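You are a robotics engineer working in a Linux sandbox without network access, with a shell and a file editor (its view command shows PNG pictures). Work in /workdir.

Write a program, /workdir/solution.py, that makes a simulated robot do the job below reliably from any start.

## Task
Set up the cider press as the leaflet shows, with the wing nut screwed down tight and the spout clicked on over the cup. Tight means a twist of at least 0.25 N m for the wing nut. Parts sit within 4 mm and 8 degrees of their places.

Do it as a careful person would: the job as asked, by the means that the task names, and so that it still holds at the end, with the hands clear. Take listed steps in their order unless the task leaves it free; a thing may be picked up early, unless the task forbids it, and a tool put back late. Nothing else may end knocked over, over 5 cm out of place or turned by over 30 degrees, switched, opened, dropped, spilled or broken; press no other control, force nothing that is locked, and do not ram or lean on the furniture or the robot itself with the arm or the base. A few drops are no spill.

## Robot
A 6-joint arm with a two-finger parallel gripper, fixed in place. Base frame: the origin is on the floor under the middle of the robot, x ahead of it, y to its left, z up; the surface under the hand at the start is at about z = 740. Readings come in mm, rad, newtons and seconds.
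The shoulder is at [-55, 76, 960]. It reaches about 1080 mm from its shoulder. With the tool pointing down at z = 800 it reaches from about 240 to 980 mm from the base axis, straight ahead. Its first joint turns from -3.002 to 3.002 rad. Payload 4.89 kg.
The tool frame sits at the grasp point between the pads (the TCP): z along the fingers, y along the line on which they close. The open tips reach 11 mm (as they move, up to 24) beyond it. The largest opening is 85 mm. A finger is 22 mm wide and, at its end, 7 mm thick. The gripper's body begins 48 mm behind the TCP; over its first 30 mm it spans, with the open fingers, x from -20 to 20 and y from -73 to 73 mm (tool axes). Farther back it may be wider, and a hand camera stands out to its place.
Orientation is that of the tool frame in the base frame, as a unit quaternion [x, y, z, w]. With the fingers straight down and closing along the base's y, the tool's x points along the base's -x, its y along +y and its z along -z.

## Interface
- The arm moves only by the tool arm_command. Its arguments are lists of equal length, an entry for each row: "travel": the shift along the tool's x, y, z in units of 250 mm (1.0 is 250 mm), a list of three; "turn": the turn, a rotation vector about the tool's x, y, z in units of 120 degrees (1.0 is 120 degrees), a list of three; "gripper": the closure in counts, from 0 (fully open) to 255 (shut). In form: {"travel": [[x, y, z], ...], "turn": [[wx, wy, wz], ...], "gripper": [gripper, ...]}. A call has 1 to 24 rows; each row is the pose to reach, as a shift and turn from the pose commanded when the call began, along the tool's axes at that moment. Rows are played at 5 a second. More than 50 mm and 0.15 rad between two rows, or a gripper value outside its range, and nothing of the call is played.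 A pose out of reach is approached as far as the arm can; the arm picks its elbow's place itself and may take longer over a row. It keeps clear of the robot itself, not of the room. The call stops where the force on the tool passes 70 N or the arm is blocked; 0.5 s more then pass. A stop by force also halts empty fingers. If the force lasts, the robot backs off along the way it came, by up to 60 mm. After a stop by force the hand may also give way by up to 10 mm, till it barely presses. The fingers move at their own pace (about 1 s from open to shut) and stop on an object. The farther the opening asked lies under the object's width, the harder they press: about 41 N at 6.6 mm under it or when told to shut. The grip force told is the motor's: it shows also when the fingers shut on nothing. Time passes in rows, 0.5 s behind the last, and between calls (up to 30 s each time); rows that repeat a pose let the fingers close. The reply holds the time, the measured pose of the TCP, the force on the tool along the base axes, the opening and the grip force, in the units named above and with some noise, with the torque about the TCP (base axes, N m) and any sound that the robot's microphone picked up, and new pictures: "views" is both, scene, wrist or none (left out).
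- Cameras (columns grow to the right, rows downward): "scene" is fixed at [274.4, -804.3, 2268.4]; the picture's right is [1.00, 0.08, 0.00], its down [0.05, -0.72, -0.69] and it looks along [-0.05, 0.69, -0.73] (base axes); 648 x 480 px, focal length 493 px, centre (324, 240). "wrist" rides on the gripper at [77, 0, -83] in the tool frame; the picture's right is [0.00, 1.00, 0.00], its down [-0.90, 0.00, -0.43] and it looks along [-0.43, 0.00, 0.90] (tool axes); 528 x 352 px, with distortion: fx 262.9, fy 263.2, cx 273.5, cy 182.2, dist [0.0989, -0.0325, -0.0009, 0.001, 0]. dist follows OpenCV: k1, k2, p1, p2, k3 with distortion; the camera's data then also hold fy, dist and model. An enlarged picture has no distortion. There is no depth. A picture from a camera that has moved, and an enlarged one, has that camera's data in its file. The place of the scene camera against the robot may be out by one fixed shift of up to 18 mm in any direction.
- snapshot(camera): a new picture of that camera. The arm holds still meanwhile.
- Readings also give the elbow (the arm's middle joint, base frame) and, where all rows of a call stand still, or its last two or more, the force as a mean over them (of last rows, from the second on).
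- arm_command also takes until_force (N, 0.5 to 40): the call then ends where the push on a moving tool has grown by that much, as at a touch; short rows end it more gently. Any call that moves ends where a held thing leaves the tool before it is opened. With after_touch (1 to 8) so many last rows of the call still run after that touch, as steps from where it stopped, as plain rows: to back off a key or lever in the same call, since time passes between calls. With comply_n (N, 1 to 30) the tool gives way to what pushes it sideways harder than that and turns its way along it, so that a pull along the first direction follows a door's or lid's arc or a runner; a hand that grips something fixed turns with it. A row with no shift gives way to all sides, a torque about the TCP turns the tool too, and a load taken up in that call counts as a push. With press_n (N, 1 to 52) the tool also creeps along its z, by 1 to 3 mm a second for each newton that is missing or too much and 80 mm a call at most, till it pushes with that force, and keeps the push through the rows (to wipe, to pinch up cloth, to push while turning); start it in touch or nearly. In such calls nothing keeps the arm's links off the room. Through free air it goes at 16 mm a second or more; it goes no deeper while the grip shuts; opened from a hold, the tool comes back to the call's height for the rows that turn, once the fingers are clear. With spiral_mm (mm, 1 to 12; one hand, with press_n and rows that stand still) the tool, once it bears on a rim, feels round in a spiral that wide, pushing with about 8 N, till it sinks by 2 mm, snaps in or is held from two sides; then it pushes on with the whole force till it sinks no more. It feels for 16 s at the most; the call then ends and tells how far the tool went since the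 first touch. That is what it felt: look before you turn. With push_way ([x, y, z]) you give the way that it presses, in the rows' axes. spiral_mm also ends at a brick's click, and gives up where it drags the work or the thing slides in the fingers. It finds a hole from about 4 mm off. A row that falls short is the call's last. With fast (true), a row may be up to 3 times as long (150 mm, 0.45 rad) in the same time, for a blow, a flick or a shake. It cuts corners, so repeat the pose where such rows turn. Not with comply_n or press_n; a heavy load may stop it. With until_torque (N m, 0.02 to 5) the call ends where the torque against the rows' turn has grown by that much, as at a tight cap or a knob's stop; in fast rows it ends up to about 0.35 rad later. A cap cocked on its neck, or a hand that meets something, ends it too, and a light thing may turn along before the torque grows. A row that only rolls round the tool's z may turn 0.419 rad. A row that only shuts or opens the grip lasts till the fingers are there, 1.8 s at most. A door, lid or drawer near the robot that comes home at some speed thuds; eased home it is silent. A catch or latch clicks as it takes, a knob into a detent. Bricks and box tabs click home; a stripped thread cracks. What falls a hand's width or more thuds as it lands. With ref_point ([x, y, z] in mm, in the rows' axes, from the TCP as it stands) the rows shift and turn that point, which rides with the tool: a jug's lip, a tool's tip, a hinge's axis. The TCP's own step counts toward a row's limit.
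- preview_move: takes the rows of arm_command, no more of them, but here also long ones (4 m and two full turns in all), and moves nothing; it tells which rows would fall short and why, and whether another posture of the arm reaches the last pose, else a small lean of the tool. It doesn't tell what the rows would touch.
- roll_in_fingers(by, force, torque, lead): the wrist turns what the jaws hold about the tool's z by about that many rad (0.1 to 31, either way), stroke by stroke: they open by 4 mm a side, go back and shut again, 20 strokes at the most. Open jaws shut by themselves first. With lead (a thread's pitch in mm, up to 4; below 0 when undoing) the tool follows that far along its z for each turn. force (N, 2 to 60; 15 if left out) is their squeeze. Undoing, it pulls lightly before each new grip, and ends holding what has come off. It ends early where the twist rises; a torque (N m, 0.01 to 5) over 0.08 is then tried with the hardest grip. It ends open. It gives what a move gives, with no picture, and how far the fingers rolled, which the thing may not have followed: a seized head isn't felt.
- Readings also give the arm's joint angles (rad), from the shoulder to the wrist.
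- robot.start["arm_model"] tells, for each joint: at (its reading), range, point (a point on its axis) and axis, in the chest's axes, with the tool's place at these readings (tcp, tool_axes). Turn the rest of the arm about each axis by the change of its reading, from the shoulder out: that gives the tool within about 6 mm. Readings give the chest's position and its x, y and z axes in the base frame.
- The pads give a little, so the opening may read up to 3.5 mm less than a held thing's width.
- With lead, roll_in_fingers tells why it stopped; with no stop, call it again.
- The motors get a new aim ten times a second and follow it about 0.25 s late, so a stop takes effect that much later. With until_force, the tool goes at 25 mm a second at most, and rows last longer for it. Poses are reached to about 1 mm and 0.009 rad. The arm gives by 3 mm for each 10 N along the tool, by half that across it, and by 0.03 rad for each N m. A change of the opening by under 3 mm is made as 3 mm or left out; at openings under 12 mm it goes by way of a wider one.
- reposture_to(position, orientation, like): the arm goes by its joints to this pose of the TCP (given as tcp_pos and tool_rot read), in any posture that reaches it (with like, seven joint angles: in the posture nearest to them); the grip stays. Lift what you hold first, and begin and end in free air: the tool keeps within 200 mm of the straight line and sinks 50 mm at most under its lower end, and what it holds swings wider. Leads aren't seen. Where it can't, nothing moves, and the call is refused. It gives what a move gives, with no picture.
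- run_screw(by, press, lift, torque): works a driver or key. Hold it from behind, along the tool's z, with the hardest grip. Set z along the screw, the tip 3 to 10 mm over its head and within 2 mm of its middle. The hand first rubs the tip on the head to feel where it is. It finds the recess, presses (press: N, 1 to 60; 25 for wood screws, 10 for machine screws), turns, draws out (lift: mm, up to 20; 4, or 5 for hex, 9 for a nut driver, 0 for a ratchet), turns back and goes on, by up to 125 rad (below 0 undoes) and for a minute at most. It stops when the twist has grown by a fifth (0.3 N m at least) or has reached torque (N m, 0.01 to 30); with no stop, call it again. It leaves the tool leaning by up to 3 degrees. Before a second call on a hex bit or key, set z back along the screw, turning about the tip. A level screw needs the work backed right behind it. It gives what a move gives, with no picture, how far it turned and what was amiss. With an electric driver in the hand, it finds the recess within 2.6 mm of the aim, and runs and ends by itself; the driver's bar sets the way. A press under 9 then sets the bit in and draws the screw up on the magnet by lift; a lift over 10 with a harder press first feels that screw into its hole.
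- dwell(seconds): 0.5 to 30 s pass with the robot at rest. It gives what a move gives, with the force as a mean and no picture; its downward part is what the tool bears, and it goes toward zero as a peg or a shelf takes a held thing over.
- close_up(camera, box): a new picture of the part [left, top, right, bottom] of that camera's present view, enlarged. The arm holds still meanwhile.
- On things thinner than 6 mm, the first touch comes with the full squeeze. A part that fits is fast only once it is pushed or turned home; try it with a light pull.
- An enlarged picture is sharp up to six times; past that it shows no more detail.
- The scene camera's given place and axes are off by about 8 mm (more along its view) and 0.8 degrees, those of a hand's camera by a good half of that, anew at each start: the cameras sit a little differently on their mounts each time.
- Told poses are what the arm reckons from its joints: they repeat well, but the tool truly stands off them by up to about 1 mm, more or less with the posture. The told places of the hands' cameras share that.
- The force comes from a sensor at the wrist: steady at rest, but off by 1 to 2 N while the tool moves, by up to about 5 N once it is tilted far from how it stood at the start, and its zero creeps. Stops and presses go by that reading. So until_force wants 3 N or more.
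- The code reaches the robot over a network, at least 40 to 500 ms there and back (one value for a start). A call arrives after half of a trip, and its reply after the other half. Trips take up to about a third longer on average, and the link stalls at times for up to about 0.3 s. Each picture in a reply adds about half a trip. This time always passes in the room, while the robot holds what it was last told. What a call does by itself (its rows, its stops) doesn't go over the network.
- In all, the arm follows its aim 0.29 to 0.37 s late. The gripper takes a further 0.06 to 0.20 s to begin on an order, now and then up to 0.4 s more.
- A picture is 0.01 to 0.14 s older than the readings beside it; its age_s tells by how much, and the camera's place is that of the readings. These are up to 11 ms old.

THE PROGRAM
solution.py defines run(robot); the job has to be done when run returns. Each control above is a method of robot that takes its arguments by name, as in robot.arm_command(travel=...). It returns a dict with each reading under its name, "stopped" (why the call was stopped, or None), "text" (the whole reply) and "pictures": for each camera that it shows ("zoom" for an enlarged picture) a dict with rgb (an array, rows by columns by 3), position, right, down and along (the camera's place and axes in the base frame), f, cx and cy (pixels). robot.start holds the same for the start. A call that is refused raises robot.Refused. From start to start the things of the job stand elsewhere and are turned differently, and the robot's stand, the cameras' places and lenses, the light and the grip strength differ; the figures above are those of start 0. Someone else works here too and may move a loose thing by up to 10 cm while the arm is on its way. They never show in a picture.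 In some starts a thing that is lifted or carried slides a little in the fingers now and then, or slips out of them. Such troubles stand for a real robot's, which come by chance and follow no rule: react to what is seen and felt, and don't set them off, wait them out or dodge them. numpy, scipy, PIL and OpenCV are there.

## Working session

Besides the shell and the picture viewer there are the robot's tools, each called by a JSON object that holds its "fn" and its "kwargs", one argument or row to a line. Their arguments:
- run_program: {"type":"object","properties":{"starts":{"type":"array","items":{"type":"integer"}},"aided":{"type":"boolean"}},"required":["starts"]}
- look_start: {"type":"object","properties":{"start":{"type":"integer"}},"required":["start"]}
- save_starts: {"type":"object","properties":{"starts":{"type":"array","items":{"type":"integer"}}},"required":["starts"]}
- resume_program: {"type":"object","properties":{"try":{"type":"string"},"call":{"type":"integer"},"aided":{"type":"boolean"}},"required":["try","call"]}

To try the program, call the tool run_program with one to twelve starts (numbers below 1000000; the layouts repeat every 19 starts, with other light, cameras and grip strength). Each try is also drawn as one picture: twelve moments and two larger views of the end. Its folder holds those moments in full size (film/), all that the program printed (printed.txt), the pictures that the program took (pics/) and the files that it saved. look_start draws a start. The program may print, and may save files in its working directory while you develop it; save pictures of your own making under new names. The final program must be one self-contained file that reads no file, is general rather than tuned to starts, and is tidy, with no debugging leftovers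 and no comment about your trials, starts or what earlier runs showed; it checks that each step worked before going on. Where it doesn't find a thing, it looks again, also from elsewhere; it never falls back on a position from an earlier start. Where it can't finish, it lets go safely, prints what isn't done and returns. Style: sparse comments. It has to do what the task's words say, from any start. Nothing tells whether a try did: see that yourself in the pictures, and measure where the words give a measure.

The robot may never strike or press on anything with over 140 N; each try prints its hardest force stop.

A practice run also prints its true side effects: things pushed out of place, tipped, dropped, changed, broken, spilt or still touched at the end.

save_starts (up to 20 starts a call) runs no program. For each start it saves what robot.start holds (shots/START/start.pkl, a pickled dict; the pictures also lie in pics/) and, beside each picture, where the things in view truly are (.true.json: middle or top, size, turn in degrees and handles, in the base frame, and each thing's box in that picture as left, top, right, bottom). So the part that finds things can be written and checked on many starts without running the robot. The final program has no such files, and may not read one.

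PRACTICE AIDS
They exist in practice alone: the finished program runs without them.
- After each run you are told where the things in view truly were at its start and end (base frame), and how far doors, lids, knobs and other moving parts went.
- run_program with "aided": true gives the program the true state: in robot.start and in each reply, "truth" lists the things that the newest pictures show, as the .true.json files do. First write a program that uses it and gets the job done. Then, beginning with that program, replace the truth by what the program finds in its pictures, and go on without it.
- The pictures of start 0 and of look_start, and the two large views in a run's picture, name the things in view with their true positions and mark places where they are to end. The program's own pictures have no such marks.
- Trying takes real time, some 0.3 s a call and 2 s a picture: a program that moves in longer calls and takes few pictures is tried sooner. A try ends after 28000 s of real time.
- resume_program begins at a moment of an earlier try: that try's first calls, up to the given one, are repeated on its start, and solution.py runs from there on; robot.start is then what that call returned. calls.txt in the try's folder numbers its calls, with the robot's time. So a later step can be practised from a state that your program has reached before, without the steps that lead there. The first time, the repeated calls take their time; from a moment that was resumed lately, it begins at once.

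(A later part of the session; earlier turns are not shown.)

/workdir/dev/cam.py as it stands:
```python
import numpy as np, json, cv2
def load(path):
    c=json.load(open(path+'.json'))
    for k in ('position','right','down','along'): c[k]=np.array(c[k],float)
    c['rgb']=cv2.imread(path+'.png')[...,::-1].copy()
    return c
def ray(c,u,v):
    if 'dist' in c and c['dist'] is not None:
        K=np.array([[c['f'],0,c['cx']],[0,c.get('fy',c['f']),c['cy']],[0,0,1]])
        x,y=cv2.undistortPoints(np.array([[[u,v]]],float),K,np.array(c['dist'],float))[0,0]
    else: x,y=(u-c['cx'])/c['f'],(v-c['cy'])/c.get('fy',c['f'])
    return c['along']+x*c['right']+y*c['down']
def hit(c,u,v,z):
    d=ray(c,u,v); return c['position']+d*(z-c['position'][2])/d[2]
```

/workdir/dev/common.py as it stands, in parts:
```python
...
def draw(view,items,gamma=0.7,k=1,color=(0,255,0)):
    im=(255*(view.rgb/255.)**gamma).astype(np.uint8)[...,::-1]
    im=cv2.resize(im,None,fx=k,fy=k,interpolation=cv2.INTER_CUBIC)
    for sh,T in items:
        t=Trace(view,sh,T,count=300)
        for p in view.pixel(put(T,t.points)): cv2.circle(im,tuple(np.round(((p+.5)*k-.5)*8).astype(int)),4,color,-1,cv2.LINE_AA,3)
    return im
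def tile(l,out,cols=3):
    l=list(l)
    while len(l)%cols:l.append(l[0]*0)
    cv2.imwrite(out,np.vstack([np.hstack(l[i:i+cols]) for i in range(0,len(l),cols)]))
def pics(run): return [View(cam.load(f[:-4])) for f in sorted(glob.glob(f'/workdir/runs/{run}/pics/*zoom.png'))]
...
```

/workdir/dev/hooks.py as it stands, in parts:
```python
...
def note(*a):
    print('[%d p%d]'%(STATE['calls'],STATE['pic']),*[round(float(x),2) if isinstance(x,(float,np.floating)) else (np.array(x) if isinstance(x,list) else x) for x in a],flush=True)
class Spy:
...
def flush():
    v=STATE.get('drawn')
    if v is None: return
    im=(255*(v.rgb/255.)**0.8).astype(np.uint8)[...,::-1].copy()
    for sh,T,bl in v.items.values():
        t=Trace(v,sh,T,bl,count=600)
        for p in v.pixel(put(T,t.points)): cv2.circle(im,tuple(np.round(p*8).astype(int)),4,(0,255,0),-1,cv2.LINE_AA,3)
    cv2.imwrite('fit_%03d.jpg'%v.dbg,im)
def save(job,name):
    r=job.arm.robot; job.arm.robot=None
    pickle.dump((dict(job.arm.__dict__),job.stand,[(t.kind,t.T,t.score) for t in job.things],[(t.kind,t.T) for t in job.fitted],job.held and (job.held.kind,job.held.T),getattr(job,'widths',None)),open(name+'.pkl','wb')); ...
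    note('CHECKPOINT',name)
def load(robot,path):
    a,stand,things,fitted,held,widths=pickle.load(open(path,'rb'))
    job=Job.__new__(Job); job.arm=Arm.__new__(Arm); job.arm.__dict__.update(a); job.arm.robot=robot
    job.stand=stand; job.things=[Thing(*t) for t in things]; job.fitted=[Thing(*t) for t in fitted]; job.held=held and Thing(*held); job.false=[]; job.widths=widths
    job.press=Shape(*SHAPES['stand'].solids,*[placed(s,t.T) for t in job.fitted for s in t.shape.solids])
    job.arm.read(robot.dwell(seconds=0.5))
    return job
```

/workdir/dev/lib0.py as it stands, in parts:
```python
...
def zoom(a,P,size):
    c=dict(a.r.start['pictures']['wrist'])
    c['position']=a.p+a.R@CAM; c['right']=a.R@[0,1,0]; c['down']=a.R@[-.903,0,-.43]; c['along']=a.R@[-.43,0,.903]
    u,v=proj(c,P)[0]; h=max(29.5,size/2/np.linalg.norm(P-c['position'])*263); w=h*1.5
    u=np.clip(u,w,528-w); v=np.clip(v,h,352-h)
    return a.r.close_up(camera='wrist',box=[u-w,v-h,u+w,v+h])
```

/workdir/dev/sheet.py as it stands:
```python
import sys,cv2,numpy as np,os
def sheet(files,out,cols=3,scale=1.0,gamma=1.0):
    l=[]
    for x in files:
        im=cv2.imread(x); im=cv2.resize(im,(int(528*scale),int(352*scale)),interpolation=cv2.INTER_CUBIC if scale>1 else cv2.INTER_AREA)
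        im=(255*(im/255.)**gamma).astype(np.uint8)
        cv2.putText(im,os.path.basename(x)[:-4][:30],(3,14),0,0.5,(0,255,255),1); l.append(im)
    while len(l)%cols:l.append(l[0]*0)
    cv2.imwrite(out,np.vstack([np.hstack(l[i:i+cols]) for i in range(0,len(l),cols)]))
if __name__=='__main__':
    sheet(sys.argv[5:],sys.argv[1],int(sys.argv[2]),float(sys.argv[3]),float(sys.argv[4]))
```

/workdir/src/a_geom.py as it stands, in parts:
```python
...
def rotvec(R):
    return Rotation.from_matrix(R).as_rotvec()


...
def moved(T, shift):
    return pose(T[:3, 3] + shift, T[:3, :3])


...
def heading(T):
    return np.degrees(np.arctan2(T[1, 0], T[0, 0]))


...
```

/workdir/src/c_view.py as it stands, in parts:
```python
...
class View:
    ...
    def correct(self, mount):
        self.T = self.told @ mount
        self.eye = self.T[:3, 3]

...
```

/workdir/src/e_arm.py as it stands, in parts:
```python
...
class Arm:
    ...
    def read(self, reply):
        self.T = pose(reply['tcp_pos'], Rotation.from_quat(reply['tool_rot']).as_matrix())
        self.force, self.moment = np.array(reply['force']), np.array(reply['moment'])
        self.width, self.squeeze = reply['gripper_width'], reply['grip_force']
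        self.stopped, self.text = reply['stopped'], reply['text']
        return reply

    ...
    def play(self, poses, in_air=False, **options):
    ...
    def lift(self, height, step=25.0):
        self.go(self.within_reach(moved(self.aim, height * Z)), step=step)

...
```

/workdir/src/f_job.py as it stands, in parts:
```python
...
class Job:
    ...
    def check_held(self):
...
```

```bash
cd /workdir; grep "^\[" runs/015_start1/printed.txt | cut -c1-130 | sed -n '55,140p'; grep -i "click\|sound\|heard" runs/015_start1/log.txt | cut -c1-900; ls runs/015_start1; python3 dev/sheet.py /tmp/o.png 3 1 1 runs/015_start1/fit_0{20,21,22,23,24,25,26,27,28}.jpg
```

```text
[90 p15] nut [0.36 0.58 1.1 ] 0.12 0.88
[93 p15] regrip 73.5 [-2.5 -1.3  4. ] [-0.24 -0.04  0.28]
[94 p15] twist 16.0 0.03 [-0.24 -0.05  0.26] [-0.5 -0.2  1.7] [-0.04  0.49  0.05] 73.5 False
[95 p15] twist 32.0 0.02 [-0.14 -0.05  0.23] [ 0.4 -0.2  0.1] [-0.01 -0.14  0.04] 73.5 False
[96 p15] twist 48.0 0.05 [-0.05 -0.06  0.21] [ 1.  -0.2 -0.3] [ 0.03 -0.05  0.07] 73.5 False
[97 p15] twist 64.0 0.05 [-0.05 -0.16  0.19] [ 0.9 -0.5  2.5] [0.15 0.13 0.07] 73.5 False
[98 p15] twist 80.0 0.01 [ 0.04 -0.27  0.07] [ 1.  -0.6  0.2] [-0.47 -0.11  0.03] 73.5 False
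[99 p15] twist 96.0 0.05 [ 0.14 -0.37 -0.06] [0.2 1.8 0. ] [0.   0.02 0.07] 73.5 False
[100 p15] twist 112.0 -0.02 [ 0.13 -0.37 -0.18] [ 0.5 -1.3  0.8] [-0.31  0.24  0.  ] 73.5 False
[101 p15] twist 128.0 -0.01 [ 0.22 -0.57 -0.1 ] [ 0.6 -0.5 -0.4] [-0.4   0.28  0.01] 73.5 False
[102 p15] twist 144.0 0.05 [ 0.12 -0.56 -0.12] [ 1.9 -3.3  0.3] [-0.07  0.2   0.07] 73.5 False
[103 p15] twist 160.0 0.05 [ 0.11 -0.66 -0.14] [-1.4 -4.4  2. ] [0.12 0.02 0.07] 73.5 False
[104 p15] twist 176.0 0.11 [ 0.01 -0.65 -0.17] [ 3.8 -2.9 -0.1] [-0.12  0.62  0.13] 73.5 False
[105 p15] twist 180.0 0.13 [ 0.01 -0.65 -0.25] [-1.3 -4.2  2.3] [ 0.11 -0.13  0.15] 73.5 False
[107 p16] nut [0.38 0.64 0.18] 0.2 0.87
[110 p16] regrip 73.5 [-3.2 -1.3  2.3] [-0.27 -0.28  0.37]
[111 p16] twist 4.0 0.11 [-0.26 -0.27  0.39] [-2.8 -1.3  5.1] [ 0.08 -0.17  0.13] 73.5 False
[112 p16] twist 20.0 0.3 [-0.26 -0.25  0.27] [ 1.1 -0.8  1.1] [ 0.08 -0.21  0.32] 73.5 False
[113 p16] twist 24.0 0.37 [-0.25 -0.35  0.29] [ 2.4 -0.2  0.2] [ 0.06 -0.11  0.39] 73.5 False
[115 p16] twist 28.0 0.27 [-0.25 -0.24  0.11] [ 2.5 -0.5 -0.6] [0.19 0.58 0.26] 73.5 False
[117 p16] twist 32.0 0.38 [-0.24 -0.24  0.02] [ 1.3 -0.7  0. ] [0.21 0.49 0.37] 73.5 False
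[119 p16] twist 36.0 0.52 [-0.24 -0.23 -0.16] [-1.5 -0.3  1.7] [-0.06  0.03  0.51] 74.1 False
[121 p17] nut [-0.15  0.11  0.37] 0.3 0.85
[121 p17] screwed True
[126 p18] stand [ 0.12 -0.01  0.29] -44.62 0.01 0.49
[126 p18] seated wing nut [-0.05  0.21  0.29] 1.13 2.35 0.83
[126 p18] CHECKPOINT s10
[126 p18] plan cup -0.19
[128 p19] refit cup 0.69 0.74 0.7 1.59 [-0.38  0.16  0.55]
[128 p19] plan cup -0.2
[130 p20] refit cup 0.85 0.86 0.04 0.74 [-0.03  0.17 -0.94]
[130 p20] refit cup 0.77 0.77 0.05 0.79 [ 0.   -0.04  0.06]
[134 p20] gripped 54.2 23.2 [ 1.  -0.2  0.7] [-0.42 -0.33  0.07]
[135 p20] lifted 54.2 23.7 [ 0.7 -0.2 -1.4] [0.   0.08 0.02]
[137 p21] held [-0.43  0.28 -0.02] [-0.07  0.14 -0.08] 0.78
[138 p22] stand [ 0.75  0.81 -0.17] -44.6 0.03 0.64
[138 p22] off [ 0.27  0.71 -0.45] [ 0.05 -0.04 -0.22]
[140 p22] lower 7.3 [0.16 0.33 6.65] [ 0.2 -0.2 -1.1] [0.01 0.01 0.03] None
[141 p22] lower 3 [-0.04 -0.07  2.45] [ 0.5 -0.3 -0.8] [0.05 0.06 0.03] None
[142 p22] lower -3 [0.16 0.43 2.15] [0.6 0.  0.2] [0.01 0.06 0.03] stopped in row 3: the force on the tool changed by as much as w
[147 p23] stand [ 1.25  0.56 -0.59] -44.76 0.06 0.57
[147 p23] seated cup [-0.14 -0.76  2.32] 0.24 -0.0 0.75
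[147 p23] CHECKPOINT s11
[147 p23] plan spout -0.04
[149 p24] refit spout 0.61 0.71 2.22 1.04 [ 0.85 -1.37  0.37]
[149 p24] plan spout -0.2
[151 p25] refit spout 0.75 0.8 2.11 0.06 [-0.04  0.55 -0.89]
[151 p25] refit spout 0.65 0.68 2.3 -0.24 [ 0.21 -0.17  0.19]
[155 p25] gripped 27.9 23.5 [ 0.9 -0.1  0.2] [ 0.36  0.2  -0.2 ]
[156 p25] lifted 27.9 23.7 [ 0.8  0.2 -0.8] [-0.02  0.09  0.01]
[158 p26] held [0.05 0.32 0.32] [-0.51 -1.4   0.22] 0.83
[159 p27] stand [-0.3   0.08 -0.4 ] -44.73 0.03 0.5
[159 p27] off [ 0.41 -0.03  0.14] [-1.34 -0.44  0.32]
[161 p27] lower 17.2 [ 0.   -0.27 17.25] [ 0.7 -0.2  0. ] [0.02 0.08 0.02] None
[162 p27] lower 6.2 [ 0.3  -0.07  5.95] [0.7 0.3 0. ] [-0.05  0.07  0.04] None
[163 p27] lower 4 [ 0.3  -0.17  5.65] [-0.6 -0.6  4. ] [0.08 0.05 0.04] None
[164 p27] lower -3 [ 0.4  -0.07  5.65] [1.  0.  0.4] [0.   0.05 0.03] stopped in row 4: the force on the tool changed by as much a
[164 p27] CHECKPOINT sp
[165 p27] push [ 0.4  -0.17  5.65] [ 0.2 -0.4  2.7] [0.04 0.05 0.04] a turn about the tool's z of: [3.665, -2.269]
[166 p27] push [ 0.4  -0.17  5.65] [-0.6 -0.4  5.2] [0.05 0.04 0.04] a turn about the tool's z of: [3.665, -2.269]
[167 p27] push [ 0.4  -0.17  5.55] [-1.1 -0.7  7.6] [0.11 0.07 0.04] bout the tool's z of: [3.665, -2.269]
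[168 p27] push [ 0.5  -0.27  5.55] [-1.7 -0.9  9.8] [0.17 0.09 0.07] bout the tool's z of: [3.665, -2.269]
[169 p27] push [ 0.5  -0.27  5.55] [-2.2 -0.8 12.1] [0.15 0.1  0.06] bout the tool's z of: [3.665, -2.269]
[170 p27] push [-0.1  -0.87  4.95] [-1.  -1.6 12.4] [0.14 0.03 0.04] bout the tool's z of: [3.665, -2.269]
[171 p27] push [-0.1  -0.77  4.85] [-2.3 -3.8 14.5] [0.03 0.06 0.03] out the tool's z of: [3.665, -2.269]
[172 p27] push [-0.4  -0.77  3.95] [-3.5 -4.7 15.6] [-0.02  0.05  0.02] out the tool's z of: [3.665, -2.269]
[173 p27] push [-0.8  -1.07  3.05] [-3.4 -4.9 15.2] [-0.02  0.06  0.01] out the tool's z of: [3.665, -2.269]
[174 p27] push [-1.   -1.47  1.75] [-5.7 -5.6 15.6] [-0.04  0.13  0.05] out the tool's z of: [3.665, -2.269]
[175 p27] push [-1.3  -1.97  0.55] [-5.9 -5.8 15. ] [-0.02  0.09  0.04] out the tool's z of: [3.665, -2.269]
[176 p27] push [-1.4  -1.97  0.05] [-8.1 -6.  16.7] [-0.02  0.17  0.07] out the tool's z of: [3.665, -2.269]
[177 p27] push [-1.3  -1.97 -0.05] [-8.1 -5.9 18.2] [0.03 0.2  0.1 ] out the tool's z of: [3.665, -2.269]
[178 p27] push [-1.3  -2.07 -0.15] [-6.1 -5.2 20. ] [0.14 0.19 0.09] out the tool's z of: [3.665, -2.269]
[179 p28] held [-3.05 -0.03 -1.5 ] [ 0.43 -4.21  0.34] 0.73
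[179 p28] CHECKPOINT s12
calls.txt
film
film.png
fit_001.jpg
fit_002.jpg
fit_003.jpg
fit_004.jpg
fit_005.jpg
fit_006.jpg
fit_007.jpg
fit_008.jpg
fit_009.jpg
fit_010.jpg
fit_011.jpg
fit_012.jpg
fit_013.jpg
fit_014.jpg
fit_015.jpg
fit_016.jpg
fit_017.jpg
fit_018.jpg
fit_019.jpg
fit_020.jpg
fit_021.jpg
fit_022.jpg
fit_023.jpg
fit_024.jpg
fit_025.jpg
fit_026.jpg
fit_027.jpg
fit_028.jpg
log.txt
pics
printed.txt
s10.pkl
s11.pkl
s12.pkl
solution.py
sp.pkl
```

View /tmp/o.png

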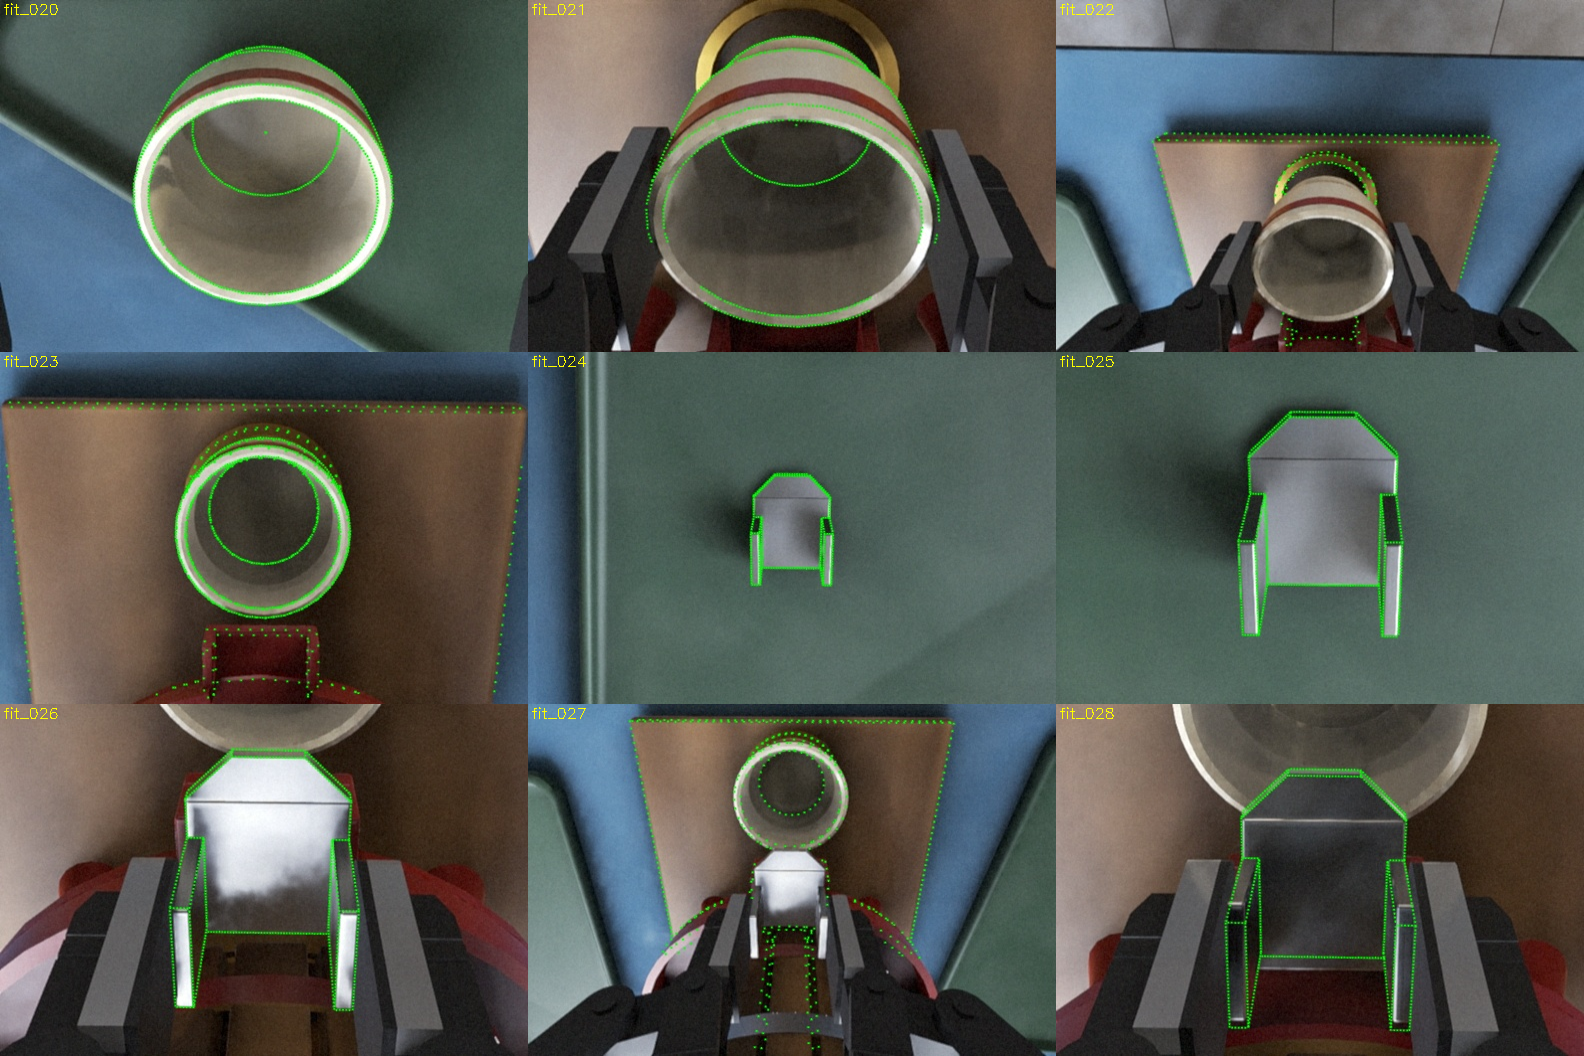

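```bash
cd /workdir; ls pics runs/002_start0/pics runs/003_start0/pics runs/004_start0/pics | head -120; python3 - <<'E'
import json,glob
for f in sorted(glob.glob('runs/00[2346]_start0/pics/*zoom.json')):
    d=json.load(open(f)); print(f,[round(x) for x in d['position']],[round(x,2) for x in d['along']],round(d['f']))
E
```

```text
pics:
a.png
b.png
c.png
d.png
leaf.png
sc0.png
sc12.png
sc18.png
sc6.png
ws.png

runs/002_start0/pics:
000_scene.json
000_scene.png
000_wrist.json
000_wrist.png
001_zoom.json
001_zoom.png
002_zoom.json
002_zoom.png
003_zoom.json
003_zoom.png
004_zoom.json
004_zoom.png

runs/003_start0/pics:
000_scene.json
000_scene.png
000_wrist.json
000_wrist.png
002_wrist.json
002_wrist.png
004_zoom.json
004_zoom.png
005_zoom.json
005_zoom.png
006_zoom.json
006_zoom.png
007_zoom.json
007_zoom.png
008_zoom.json
008_zoom.png
009_zoom.json
009_zoom.png
010_zoom.json
010_zoom.png
011_zoom.json
011_zoom.png
012_zoom.json
012_zoom.png

runs/004_start0/pics:
000_scene.json
000_scene.png
000_wrist.json
000_wrist.png
004_zoom.json
004_zoom.png
005_zoom.json
005_zoom.png
006_zoom.json
006_zoom.png
012_zoom.json
012_zoom.png
013_zoom.json
013_zoom.png
019_zoom.json
019_zoom.png
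020_zoom.json
020_zoom.png
025_zoom.json
025_zoom.png
026_zoom.json
026_zoom.png
031_zoom.json
031_zoom.png
032_zoom.json
032_zoom.png
037_zoom.json
037_zoom.png
038_zoom.json
038_zoom.png
043_zoom.json
043_zoom.png
044_zoom.json
044_zoom.png
045_zoom.json
045_zoom.png
050_zoom.json
050_zoom.png
051_zoom.json
051_zoom.png
056_zoom.json
056_zoom.png
057_zoom.json
057_zoom.png
062_zoom.json
062_zoom.png
063_zoom.json
063_zoom.png
068_zoom.json
068_zoom.png
073_zoom.json
073_zoom.png
079_zoom.json
079_zoom.png
084_zoom.json
084_zoom.png
089_zoom.json
089_zoom.png
094_zoom.json
094_zoom.png
099_zoom.json
099_zoom.png
104_zoom.json
104_zoom.png
109_zoom.json
109_zoom.png
114_zoom.json
runs/002_start0/pics/001_zoom.json [274, -804, 2268] [-0.05, 0.69, -0.73] 1892
runs/002_start0/pics/002_zoom.json [274, -804, 2268] [-0.05, 0.69, -0.73] 2366
runs/002_start0/pics/003_zoom.json [274, -804, 2268] [-0.05, 0.69, -0.73] 2628
runs/002_start0/pics/004_zoom.json [274, -804, 2268] [-0.05, 0.69, -0.73] 1971
runs/003_start0/pics/004_zoom.json [694, 370, 1052] [0.48, 0.67, -0.57] 950
runs/003_start0/pics/005_zoom.json [694, 370, 1052] [0.48, 0.67, -0.57] 934
runs/003_start0/pics/006_zoom.json [694, 370, 1052] [0.47, 0.67, -0.57] 951
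runs/003_start0/pics/007_zoom.json [694, 370, 1052] [0.47, 0.67, -0.57] 938
runs/003_start0/pics/008_zoom.json [694, 370, 1052] [0.47, 0.67, -0.57] 932
runs/003_start0/pics/009_zoom.json [694, 370, 1052] [0.47, 0.67, -0.57] 938
runs/003_start0/pics/010_zoom.json [694, 370, 1052] [0.47, 0.67, -0.57] 948
runs/003_start0/pics/011_zoom.json [694, 370, 1052] [0.47, 0.67, -0.57] 933
runs/003_start0/pics/012_zoom.json [694, 370, 1052] [0.47, 0.67, -0.57] 948
runs/004_start0/pics/004_zoom.json [693, 369, 1052] [0.48, 0.67, -0.57] 1570
runs/004_start0/pics/005_zoom.json [693, 369, 1052] [0.48, 0.67, -0.57] 1580
runs/004_start0/pics/006_zoom.json [693, 369, 1052] [0.48, 0.67, -0.57] 1578
runs/004_start0/pics/012_zoom.json [541, 246, 1125] [0.3, 0.3, -0.9] 374
runs/004_start0/pics/013_zoom.json [541, 246, 1125] [0.3, 0.3, -0.9] 609
runs/004_start0/pics/019_zoom.json [540, 389, 1125] [0.31, -0.3, -0.9] 374
runs/004_start0/pics/020_zoom.json [540, 389, 1125] [0.31, -0.3, -0.9] 593
runs/004_start0/pics/025_zoom.json [664, 404, 1124] [-0.22, -0.37, -0.9] 374
runs/004_start0/pics/026_zoom.json [664, 404, 1124] [-0.22, -0.37, -0.9] 572
runs/004_start0/pics/031_zoom.json [698, 352, 1125] [-0.4, -0.16, -0.9] 373
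runs/004_start0/pics/032_zoom.json [698, 352, 1125] [-0.4, -0.16, -0.9] 570
runs/004_start0/pics/037_zoom.json [699, 349, 1125] [-0.4, -0.16, -0.9] 373
runs/004_start0/pics/038_zoom.json [699, 349, 1125] [-0.4, -0.16, -0.9] 570
runs/004_start0/pics/043_zoom.json [700, 346, 1125] [-0.41, -0.15, -0.9] 358
runs/004_start0/pics/044_zoom.json [700, 346, 1125] [-0.41, -0.15, -0.9] 1575
runs/004_start0/pics/045_zoom.json [700, 346, 1125] [-0.41, -0.15, -0.9] 990
runs/004_start0/pics/050_zoom.json [700, 344, 1124] [-0.41, -0.14, -0.9] 1575
runs/004_start0/pics/051_zoom.json [700, 344, 1124] [-0.41, -0.14, -0.9] 1577
runs/004_start0/pics/056_zoom.json [555, 296, 1018] [0.19, -0.19, -0.96] 1011
runs/004_start0/pics/057_zoom.json [556, 296, 1018] [0.19, -0.19, -0.96] 1190
runs/004_start0/pics/062_zoom.json [589, 188, 997] [-0.1, 0.57, -0.81] 1009
runs/004_start0/pics/063_zoom.json [589, 188, 997] [-0.1, 0.57, -0.81] 1144
runs/004_start0/pics/068_zoom.json [409, 583, 1030] [0.1, 0.1, -0.99] 509
runs/004_start0/pics/073_zoom.json [297, 467, 968] [0.54, 0.55, -0.64] 509
runs/004_start0/pics/079_zoom.json [296, 697, 968] [0.54, -0.55, -0.64] 511
runs/004_start0/pics/084_zoom.json [417, 413, 976] [0.1, 0.1, -0.99] 566
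runs/004_start0/pics/089_zoom.json [315, 310, 917] [0.55, 0.54, -0.64] 563
runs/004_start0/pics/094_zoom.json [269, 486, 958] [-0.06, 0.14, -0.99] 1177
runs/004_start0/pics/099_zoom.json [319, 362, 905] [-0.29, 0.71, -0.64] 1176
runs/004_start0/pics/104_zoom.json [143, 437, 906] [0.72, 0.29, -0.63] 1180
runs/004_start0/pics/109_zoom.json [223, 600, 918] [0.27, -0.66, -0.7] 1182
runs/004_start0/pics/114_zoom.json [549, 510, 986] [0.1, 0.11, -0.99] 973
runs/004_start0/pics/119_zoom.json [550, 394, 952] [0.0, 0.65, -0.76] 974
runs/004_start0/pics/123_zoom.json [814, 227, 981] [0.1, 0.1, -0.99] 869
runs/004_start0/pics/128_zoom.json [712, 124, 923] [0.54, 0.54, -0.64] 868
runs/004_start0/pics/133_zoom.json [713, 334, 923] [0.54, -0.55, -0.64] 868
runs/004_start0/pics/138_zoom.json [744, 49, 957] [0.06, 0.13, -0.99] 1012
runs/004_start0/pics/142_zoom.json [689, -72, 904] [0.32, 0.7, -0.64] 1008
runs/004_start0/pics/147_zoom.json [620, 104, 904] [0.7, -0.31, -0.64] 1012
runs/004_start0/pics/151_zoom.json [832, 52, 1060] [0.24, -0.03, -0.97] 1352
runs/004_start0/pics/156_zoom.json [736, 46, 904] [0.77, -0.0, -0.63] 886
runs/004_start0/pics/160_zoom.json [820, -89, 954] [0.01, 0.15, -0.99] 1087
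runs/004_start0/pics/165_zoom.json [812, -235, 889] [0.05, 0.82, -0.57] 1084
runs/004_start0/pics/170_zoom.json [685, -82, 901] [0.77, -0.04, -0.63] 1086
runs/006_start0/pics/005_zoom.json [556, 259, 1154] [0.3, 0.31, -0.9] 463
runs/006_start0/pics/010_zoom.json [556, 402, 1155] [0.3, -0.31, -0.9] 647
runs/006_start0/pics/017_zoom.json [697, 260, 1155] [-0.3, 0.3, -0.91] 646
runs/006_start0/pics/024_zoom.json [691, 408, 1154] [-0.28, -0.33, -0.9] 485
runs/006_start0/pics/030_zoom.json [455, 160, 1054] [0.58, 0.58, -0.56] 370
runs/006_start0/pics/035_zoom.json [454, 503, 1054] [0.58, -0.59, -0.56] 424
runs/006_start0/pics/041_zoom.json [798, 160, 1054] [-0.58, 0.58, -0.57] 424
runs/006_start0/pics/049_zoom.json [614, 317, 1190] [-0.06, -0.07, -1.0] 484
runs/006_start0/pics/055_zoom.json [466, 171, 932] [0.59, 0.58, -0.56] 1399
runs/006_start0/pics/061_zoom.json [413, 250, 919] [0.86, 0.15, -0.5] 1406
runs/006_start0/pics/062_zoom.json [413, 250, 919] [0.86, 0.15, -0.5] 1194
runs/006_start0/pics/067_zoom.json [546, 118, 918] [0.15, 0.86, -0.49] 1403
runs/006_start0/pics/068_zoom.json [546, 118, 919] [0.15, 0.86, -0.49] 1189
runs/006_start0/pics/073_zoom.json [562, 266, 1004] [0.13, 0.13, -0.98] 1409
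runs/006_start0/pics/078_zoom.json [488, 329, 978] [0.5, -0.29, -0.82] 1413
runs/006_start0/pics/084_zoom.json [742, 236, 1026] [-0.41, 0.41, -0.81] 1572
runs/006_start0/pics/085_zoom.json [742, 236, 1026] [-0.41, 0.41, -0.81] 1583
runs/006_start0/pics/090_zoom.json [800, 176, 973] [-0.61, 0.62, -0.5] 1580
runs/006_start0/pics/091_zoom.json [800, 176, 973] [-0.61, 0.62, -0.5] 1583
runs/006_start0/pics/096_zoom.json [646, 184, 1009] [0.25, 0.67, -0.7] 1571
runs/006_start0/pics/097_zoom.json [646, 184, 1009] [0.25, 0.67, -0.7] 1611
```

```bash
cd /workdir; python3 dev/sheet.py /tmp/o.png 3 1 0.7 runs/003_start0/pics/0{10,11,12}_zoom.png runs/004_start0/pics/0{04,05,06}_zoom.png runs/006_start0/pics/0{55,61,67,73,78}_zoom.png runs/004_start0/pics/104_zoom.png
```

```text
(no output)
```

View /tmp/o.png

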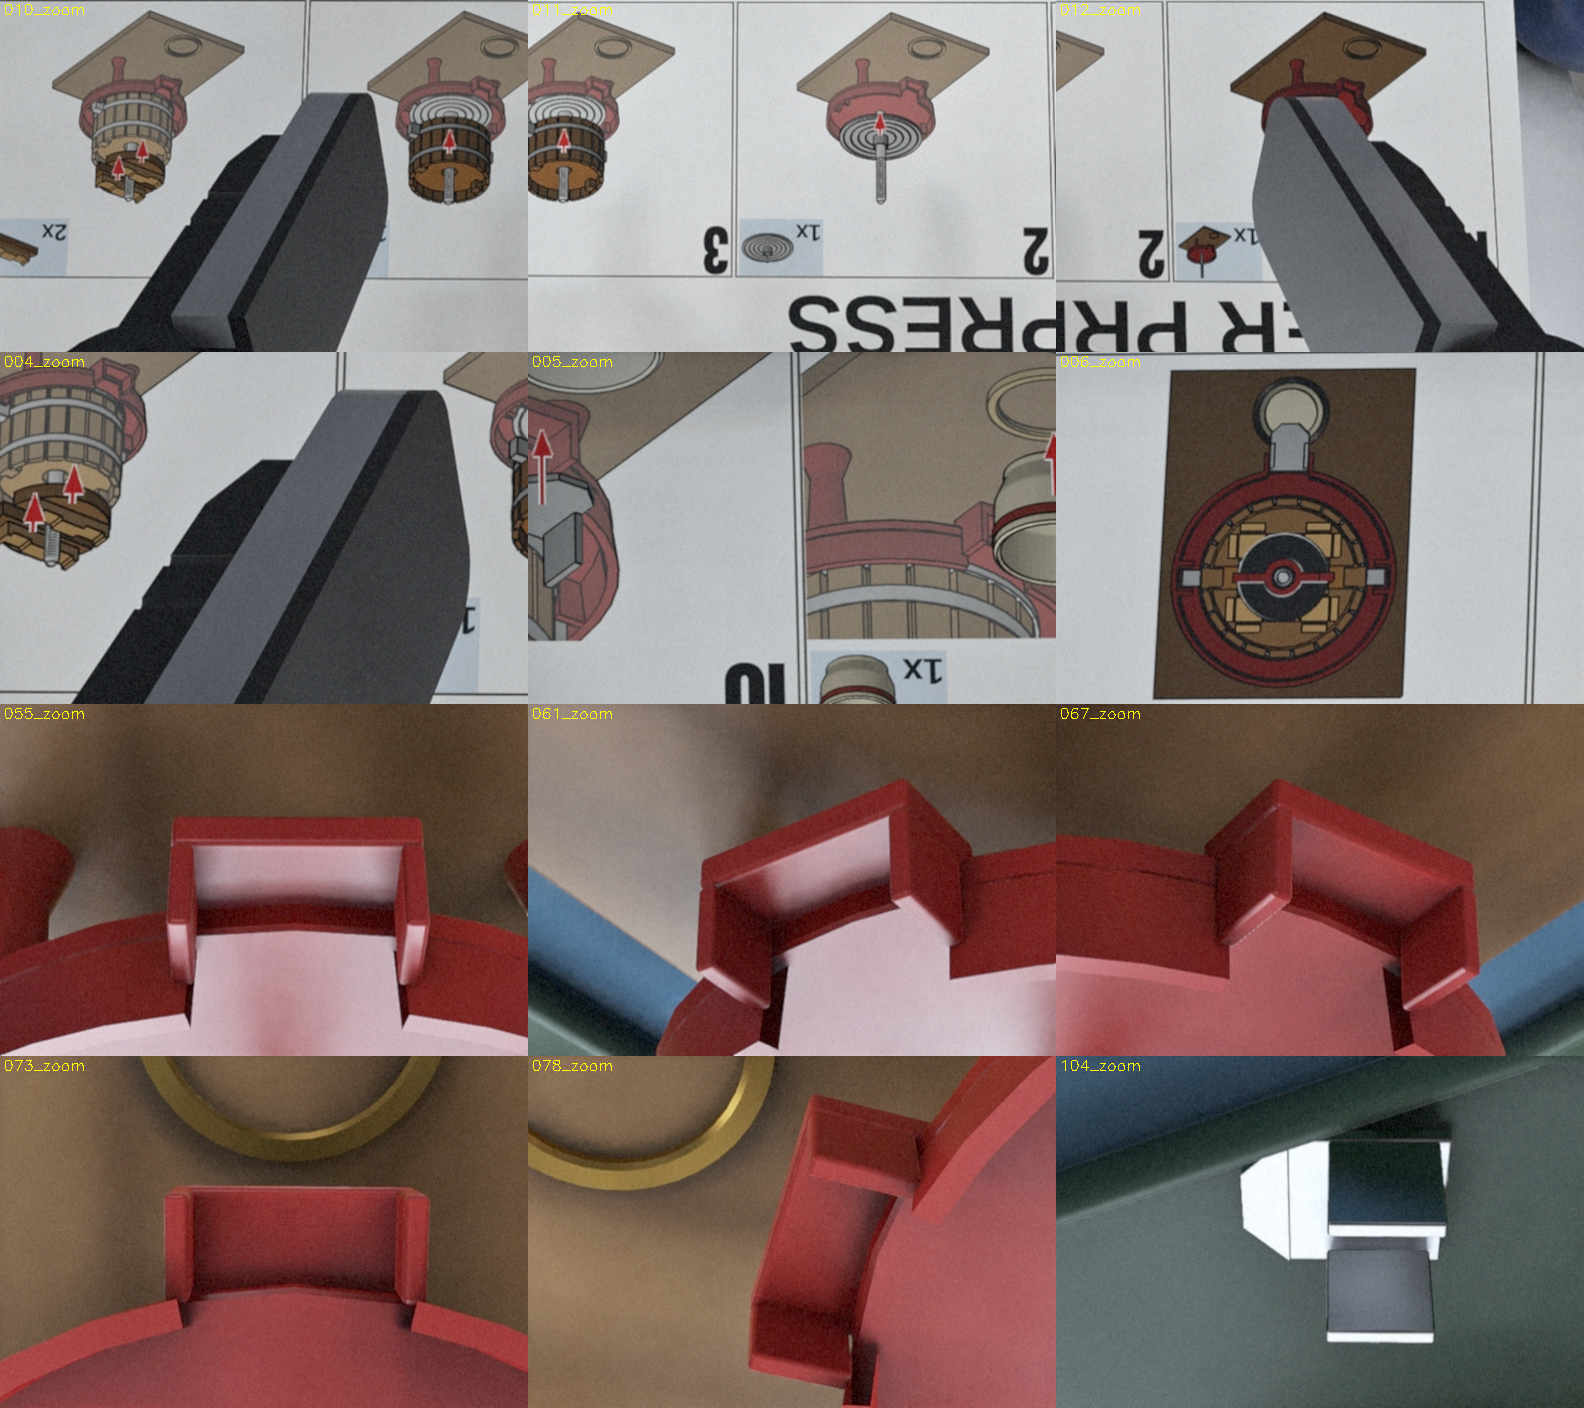

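```bash
cd /workdir; awk '/^\[(157|160|164|169|178)\] /{print; getline; print}' runs/015_start1/log.txt | cut -c1-200; cat > /tmp/t3.py <<'E'
exec(open('/workdir/dev/common.py').read())
exec(open('/workdir/src/f_job.py').read())
import pickle
for n in ('s10','s11','sp','s12'):
    a,stand,things,fitted,held,widths=pickle.load(open(f'runs/015_start1/{n}.pkl','rb'))
    print(n,stand[:3,3],heading(stand))
    if held:
        D=inv(stand)@a['T']@held[1]; print(D[:3,3],np.degrees(rotvec(D[:3,:3])), (inv(stand)@a['T'])[:3,3], held[1][:3,3])
E
python3 /tmp/t3.py; ls runs/015_start1/film; python3 dev/sheet.py /tmp/o.png 2 1.5 0.6 runs/015_start1/fit_02{3,7,8}.jpg runs/004_start0/pics/006_zoom.png
```

```text
[157] arm_command {}
   clock: 750.9 | tcp_pos: [558.3, 210.5, 870.3] | tool_rot: [-0.384, 0.923, -0.001, 0.0] | force: [0.6, 0.0, 0.0] | mean force: [0.98, 0.12, -0.41] | moment: [-0.01, 0.07, 0.02] | gripper_width: 27.9
[160] arm_command {}
   clock: 752.9 | tcp_pos: [559.3, 211.0, 870.4] | tool_rot: [-0.388, 0.921, -0.009, -0.01] | force: [0.5, 0.3, -0.1] | moment: [-0.08, 0.05, 0.02] | gripper_width: 27.9 | grip_force: 23.5 | joint ang
[164] arm_command {'until_force': 5}
   clock: 759.4 | tcp_pos: [559.4, 211.0, 847.8] | tool_rot: [-0.388, 0.921, -0.009, -0.01] | force: [1.0, 0.0, 0.4] | moment: [0.0, 0.05, 0.03] | gripper_width: 27.9 | grip_force: 24.1 | joint angles
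[169] arm_command {}
   clock: 765.0 | tcp_pos: [559.5, 210.8, 847.7] | tool_rot: [-0.389, 0.921, -0.007, -0.008] | force: [-2.2, -0.8, 12.1] | moment: [0.15, 0.1, 0.06] | gripper_width: 27.9 | grip_force: 23.9 | joint an
[178] arm_command {}
   clock: 775.0 | tcp_pos: [557.7, 209.0, 842.0] | tool_rot: [-0.389, 0.921, -0.007, -0.008] | force: [-6.1, -5.2, 20.0] | moment: [0.14, 0.19, 0.09] | gripper_width: 27.9 | grip_force: 23.7 | joint a
s10 [624.22 277.05 739.55] -44.61659457459546
s11 [626.23 278.42 739.55] -44.755437305192004
sp [625.93 278.5  739.55] -44.72714441661765
[  0.3  -98.84  68.43] [-0.05  0.    0.2 ] [  0.23 -94.77 108.25] [ 3.05  0.32 39.92]
s12 [625.93 278.5  739.55] -44.72714441661765
[  0.41 -98.16  64.05] [ 4.47 -0.28 -0.  ] [  0.43 -97.39 102.45] [-0.    0.29 38.41]
00_0s.png
01_31s.png
02_77s.png
03_109s.png
04_140s.png
05_181s.png
06_260s.png
07_326s.png
08_404s.png
09_501s.png
10_686s.png
11_775s.png
```

View /tmp/o.png

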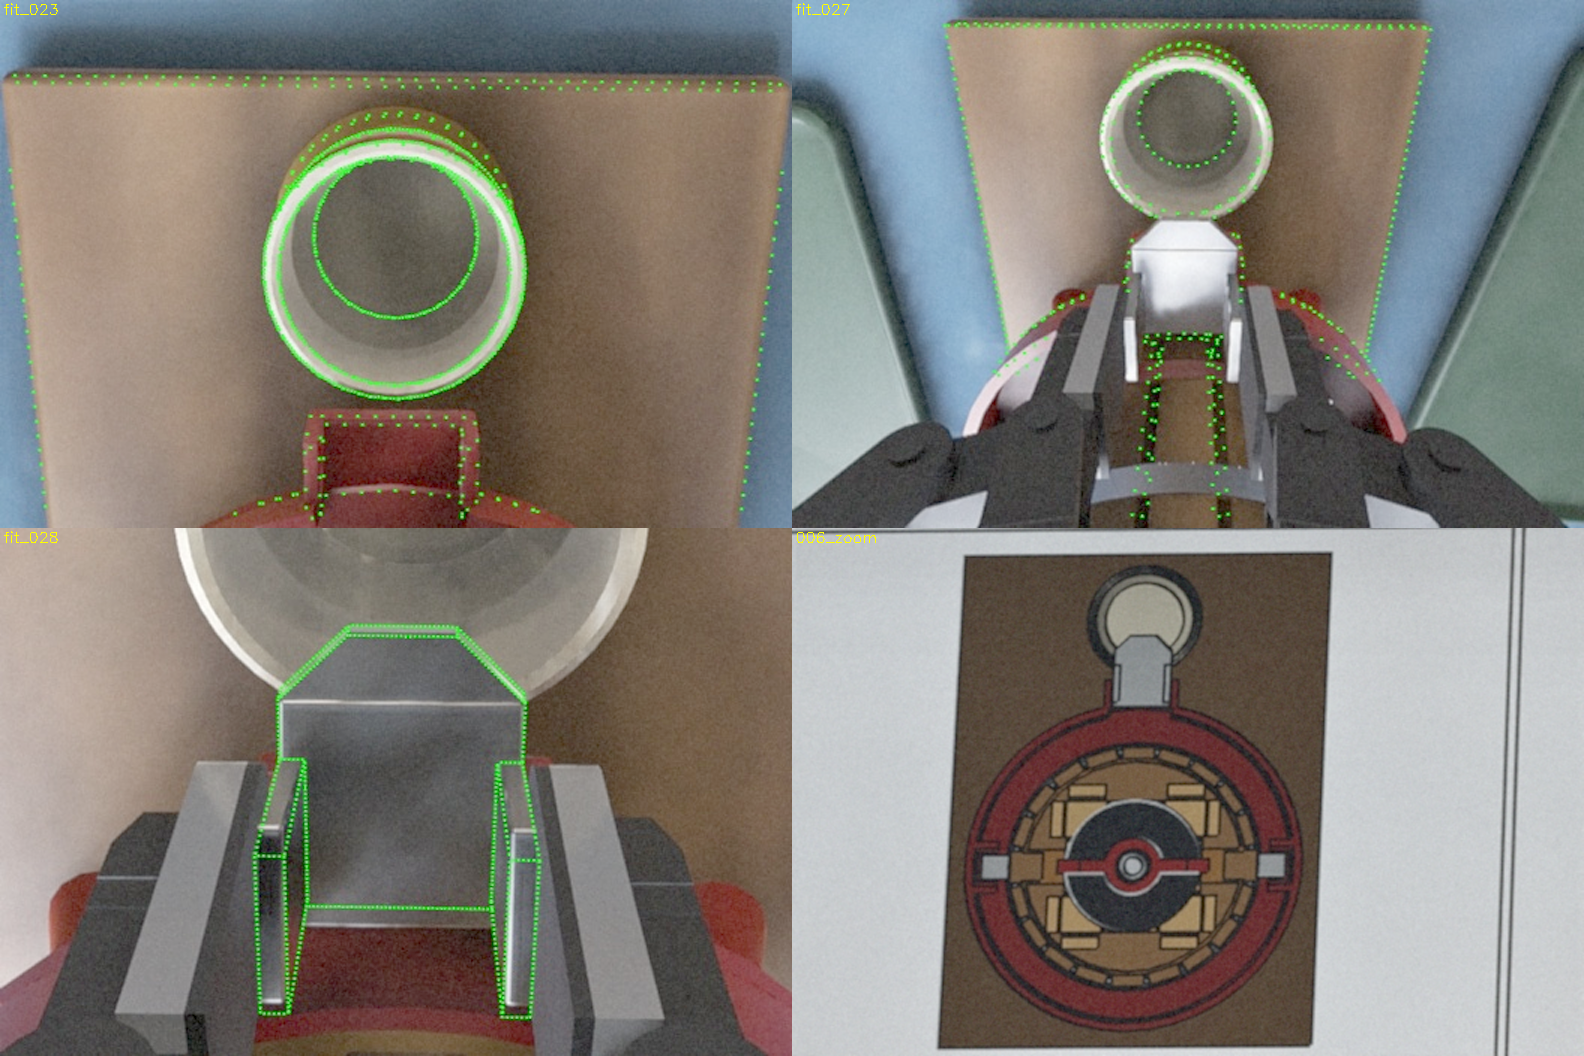

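```bash
cd /workdir; cat > /tmp/t3.py <<'E'
exec(open('/workdir/dev/common.py').read())
exec(open('/workdir/src/f_job.py').read())
import pickle
a,stand,things,fitted,held,widths=pickle.load(open(f'runs/015_start1/s10.pkl','rb'))
vs=pics('015_start1'); print(len(vs))
out=[]
for i in (21,22,26,17):
    v=vs[i]; v.correct(a['mount']); print(v.eye)
    out.append(draw(v,[(SHAPES['stand'],stand)],0.55,1.5))
tile(out,'/tmp/o.png',2)
E
python3 /tmp/t3.py; grep "stand \[" runs/014_start1/printed.txt; grep mount runs/014_start1/printed.txt
```

```text
29
[483.47 136.24 889.6 ]
[483.47 136.24 889.6 ]
[504.37 159.13 947.89]
[ 597.33  208.9  1052.89]
[2 p1] spot stand [673.52 304.95 742.51] -45.69 0.67
[17 p7] spot stand [622.98 277.22 742.62] -45.11 0.61
[48 p20] stand [-0.61  0.33  0.39] -44.76 0.01 0.56
[59 p21] stand [-0.18  0.1   0.81] -44.73 0.07 0.58
[71 p25] stand [ 0.18  0.83 -0.06] -44.7 0.07 0.65
[74 p27] stand [-0.18  0.1  -0.02] -44.9 0.05 0.65
[85 p28] stand [0.33 0.27 0.6 ] -44.81 0.07 0.65
[98 p32] stand [ 0.26 -1.17  0.31] -44.81 0.04 0.63
[101 p34] stand [0.03 0.25 0.21] -44.84 0.05 0.61
[111 p35] stand [-0.08 -0.42  0.3 ] -44.74 0.12 0.63
[124 p39] stand [0.11 0.8  0.62] -44.47 0.12 0.57
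[134 p40] stand [ 0.14 -0.58  0.36] -44.57 0.1 0.59
[146 p44] stand [-0.29  0.36  0.98] -44.54 0.06 0.61
[155 p45] stand [ 0.18 -0.35  0.62] -44.61 0.06 0.59
[167 p49] stand [-0.4   0.16  0.3 ] -44.68 0.03 0.6
[176 p50] stand [-0.01 -0.43  0.24] -44.56 0.03 0.56
[191 p54] stand [ 0.29 -0.11  0.17] -44.69 0.09 0.61
[200 p55] stand [ 0.09  0.08 -0.01] -44.72 0.04 0.63
[214 p59] stand [0.06 0.43 0.38] -44.66 0.08 0.59
[223 p60] stand [-0.01 -0.28  0.11] -44.61 0.06 0.6
[235 p64] stand [-0.33  0.16  0.22] -44.63 0.07 0.6
[245 p65] stand [ 0.25 -0.28  0.35] -44.61 0.04 0.55
[257 p69] stand [-0.25 -0.12  0.06] -44.77 0.09 0.57
[742 p85] stand [ 0.72 -0.66 -0.02] -44.68 0.03 0.13
[758 p89] stand [-1.28 -1.45 -0.15] -44.69 0.02 0.13
[29 p12] mount [ 1.18 -1.16  5.43] [-0.06 -0.06 -0.42] [624.45 276.91 739.55] -44.7 [0.64 0.64 0.64 0.67 0.66]
```

View /tmp/o.png

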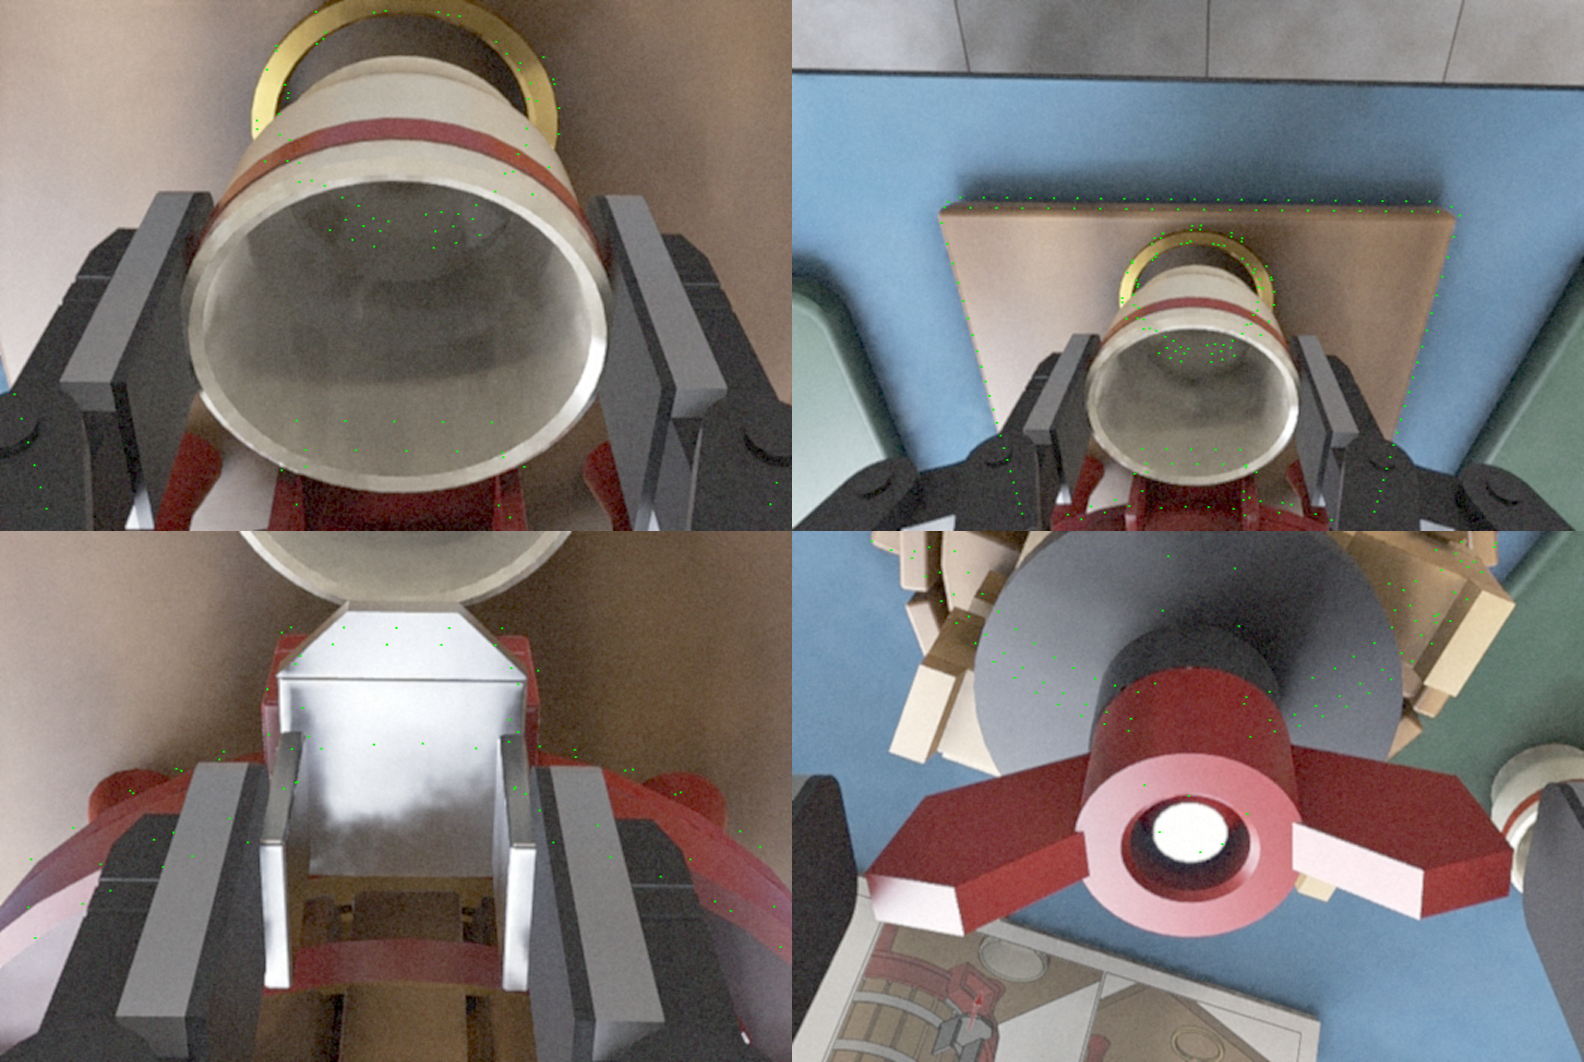

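```bash
cd /workdir; cat > solution.py <<'E'
exec(open('/workdir/dev/hooks.py').read())
def run(robot):
    job=load(Spy(robot),'/workdir/runs/015_start1/sp.pkl'); arm=job.arm
    S=job.stand; fwd=-S[:3,1]
    def show(n):
        D=inv(S)@arm.T@job.held.T; A=inv(S)@arm.aim@job.held.T
        note(n,D[:3,3],A[:3,3],S[:3,:3].T@arm.force,S[:3,:3].T@arm.moment,arm.stopped,arm.text.split('\n')[-1][:100] if 'chest' not in arm.text.split('\n')[-1] else '')
    try:
        arm.lift(3); show('up')
        arm.go(moved(arm.aim,6*fwd),step=3); show('fwd')
        for i in range(12):
            arm.play([moved(arm.aim,-Z)]*2); show('down')
            if arm.force[2]>3: break
        arm.play([moved(arm.aim,1.5*Z)]*2); show('ease')
        for i in range(9):
            arm.play([moved(arm.aim,-fwd)]*2); show('back')
            if arm.force@fwd>3: break
        save(job,'sq')
        arm.play([moved(arm.aim,1.2*fwd)]*2); show('ease')
        for i in range(14):
            arm.play([moved(arm.aim,-Z)]*2); show('push')
            if arm.force[2]>30: break
        job.check_held()
    finally: flush()
E
```

```text
(no output)
```

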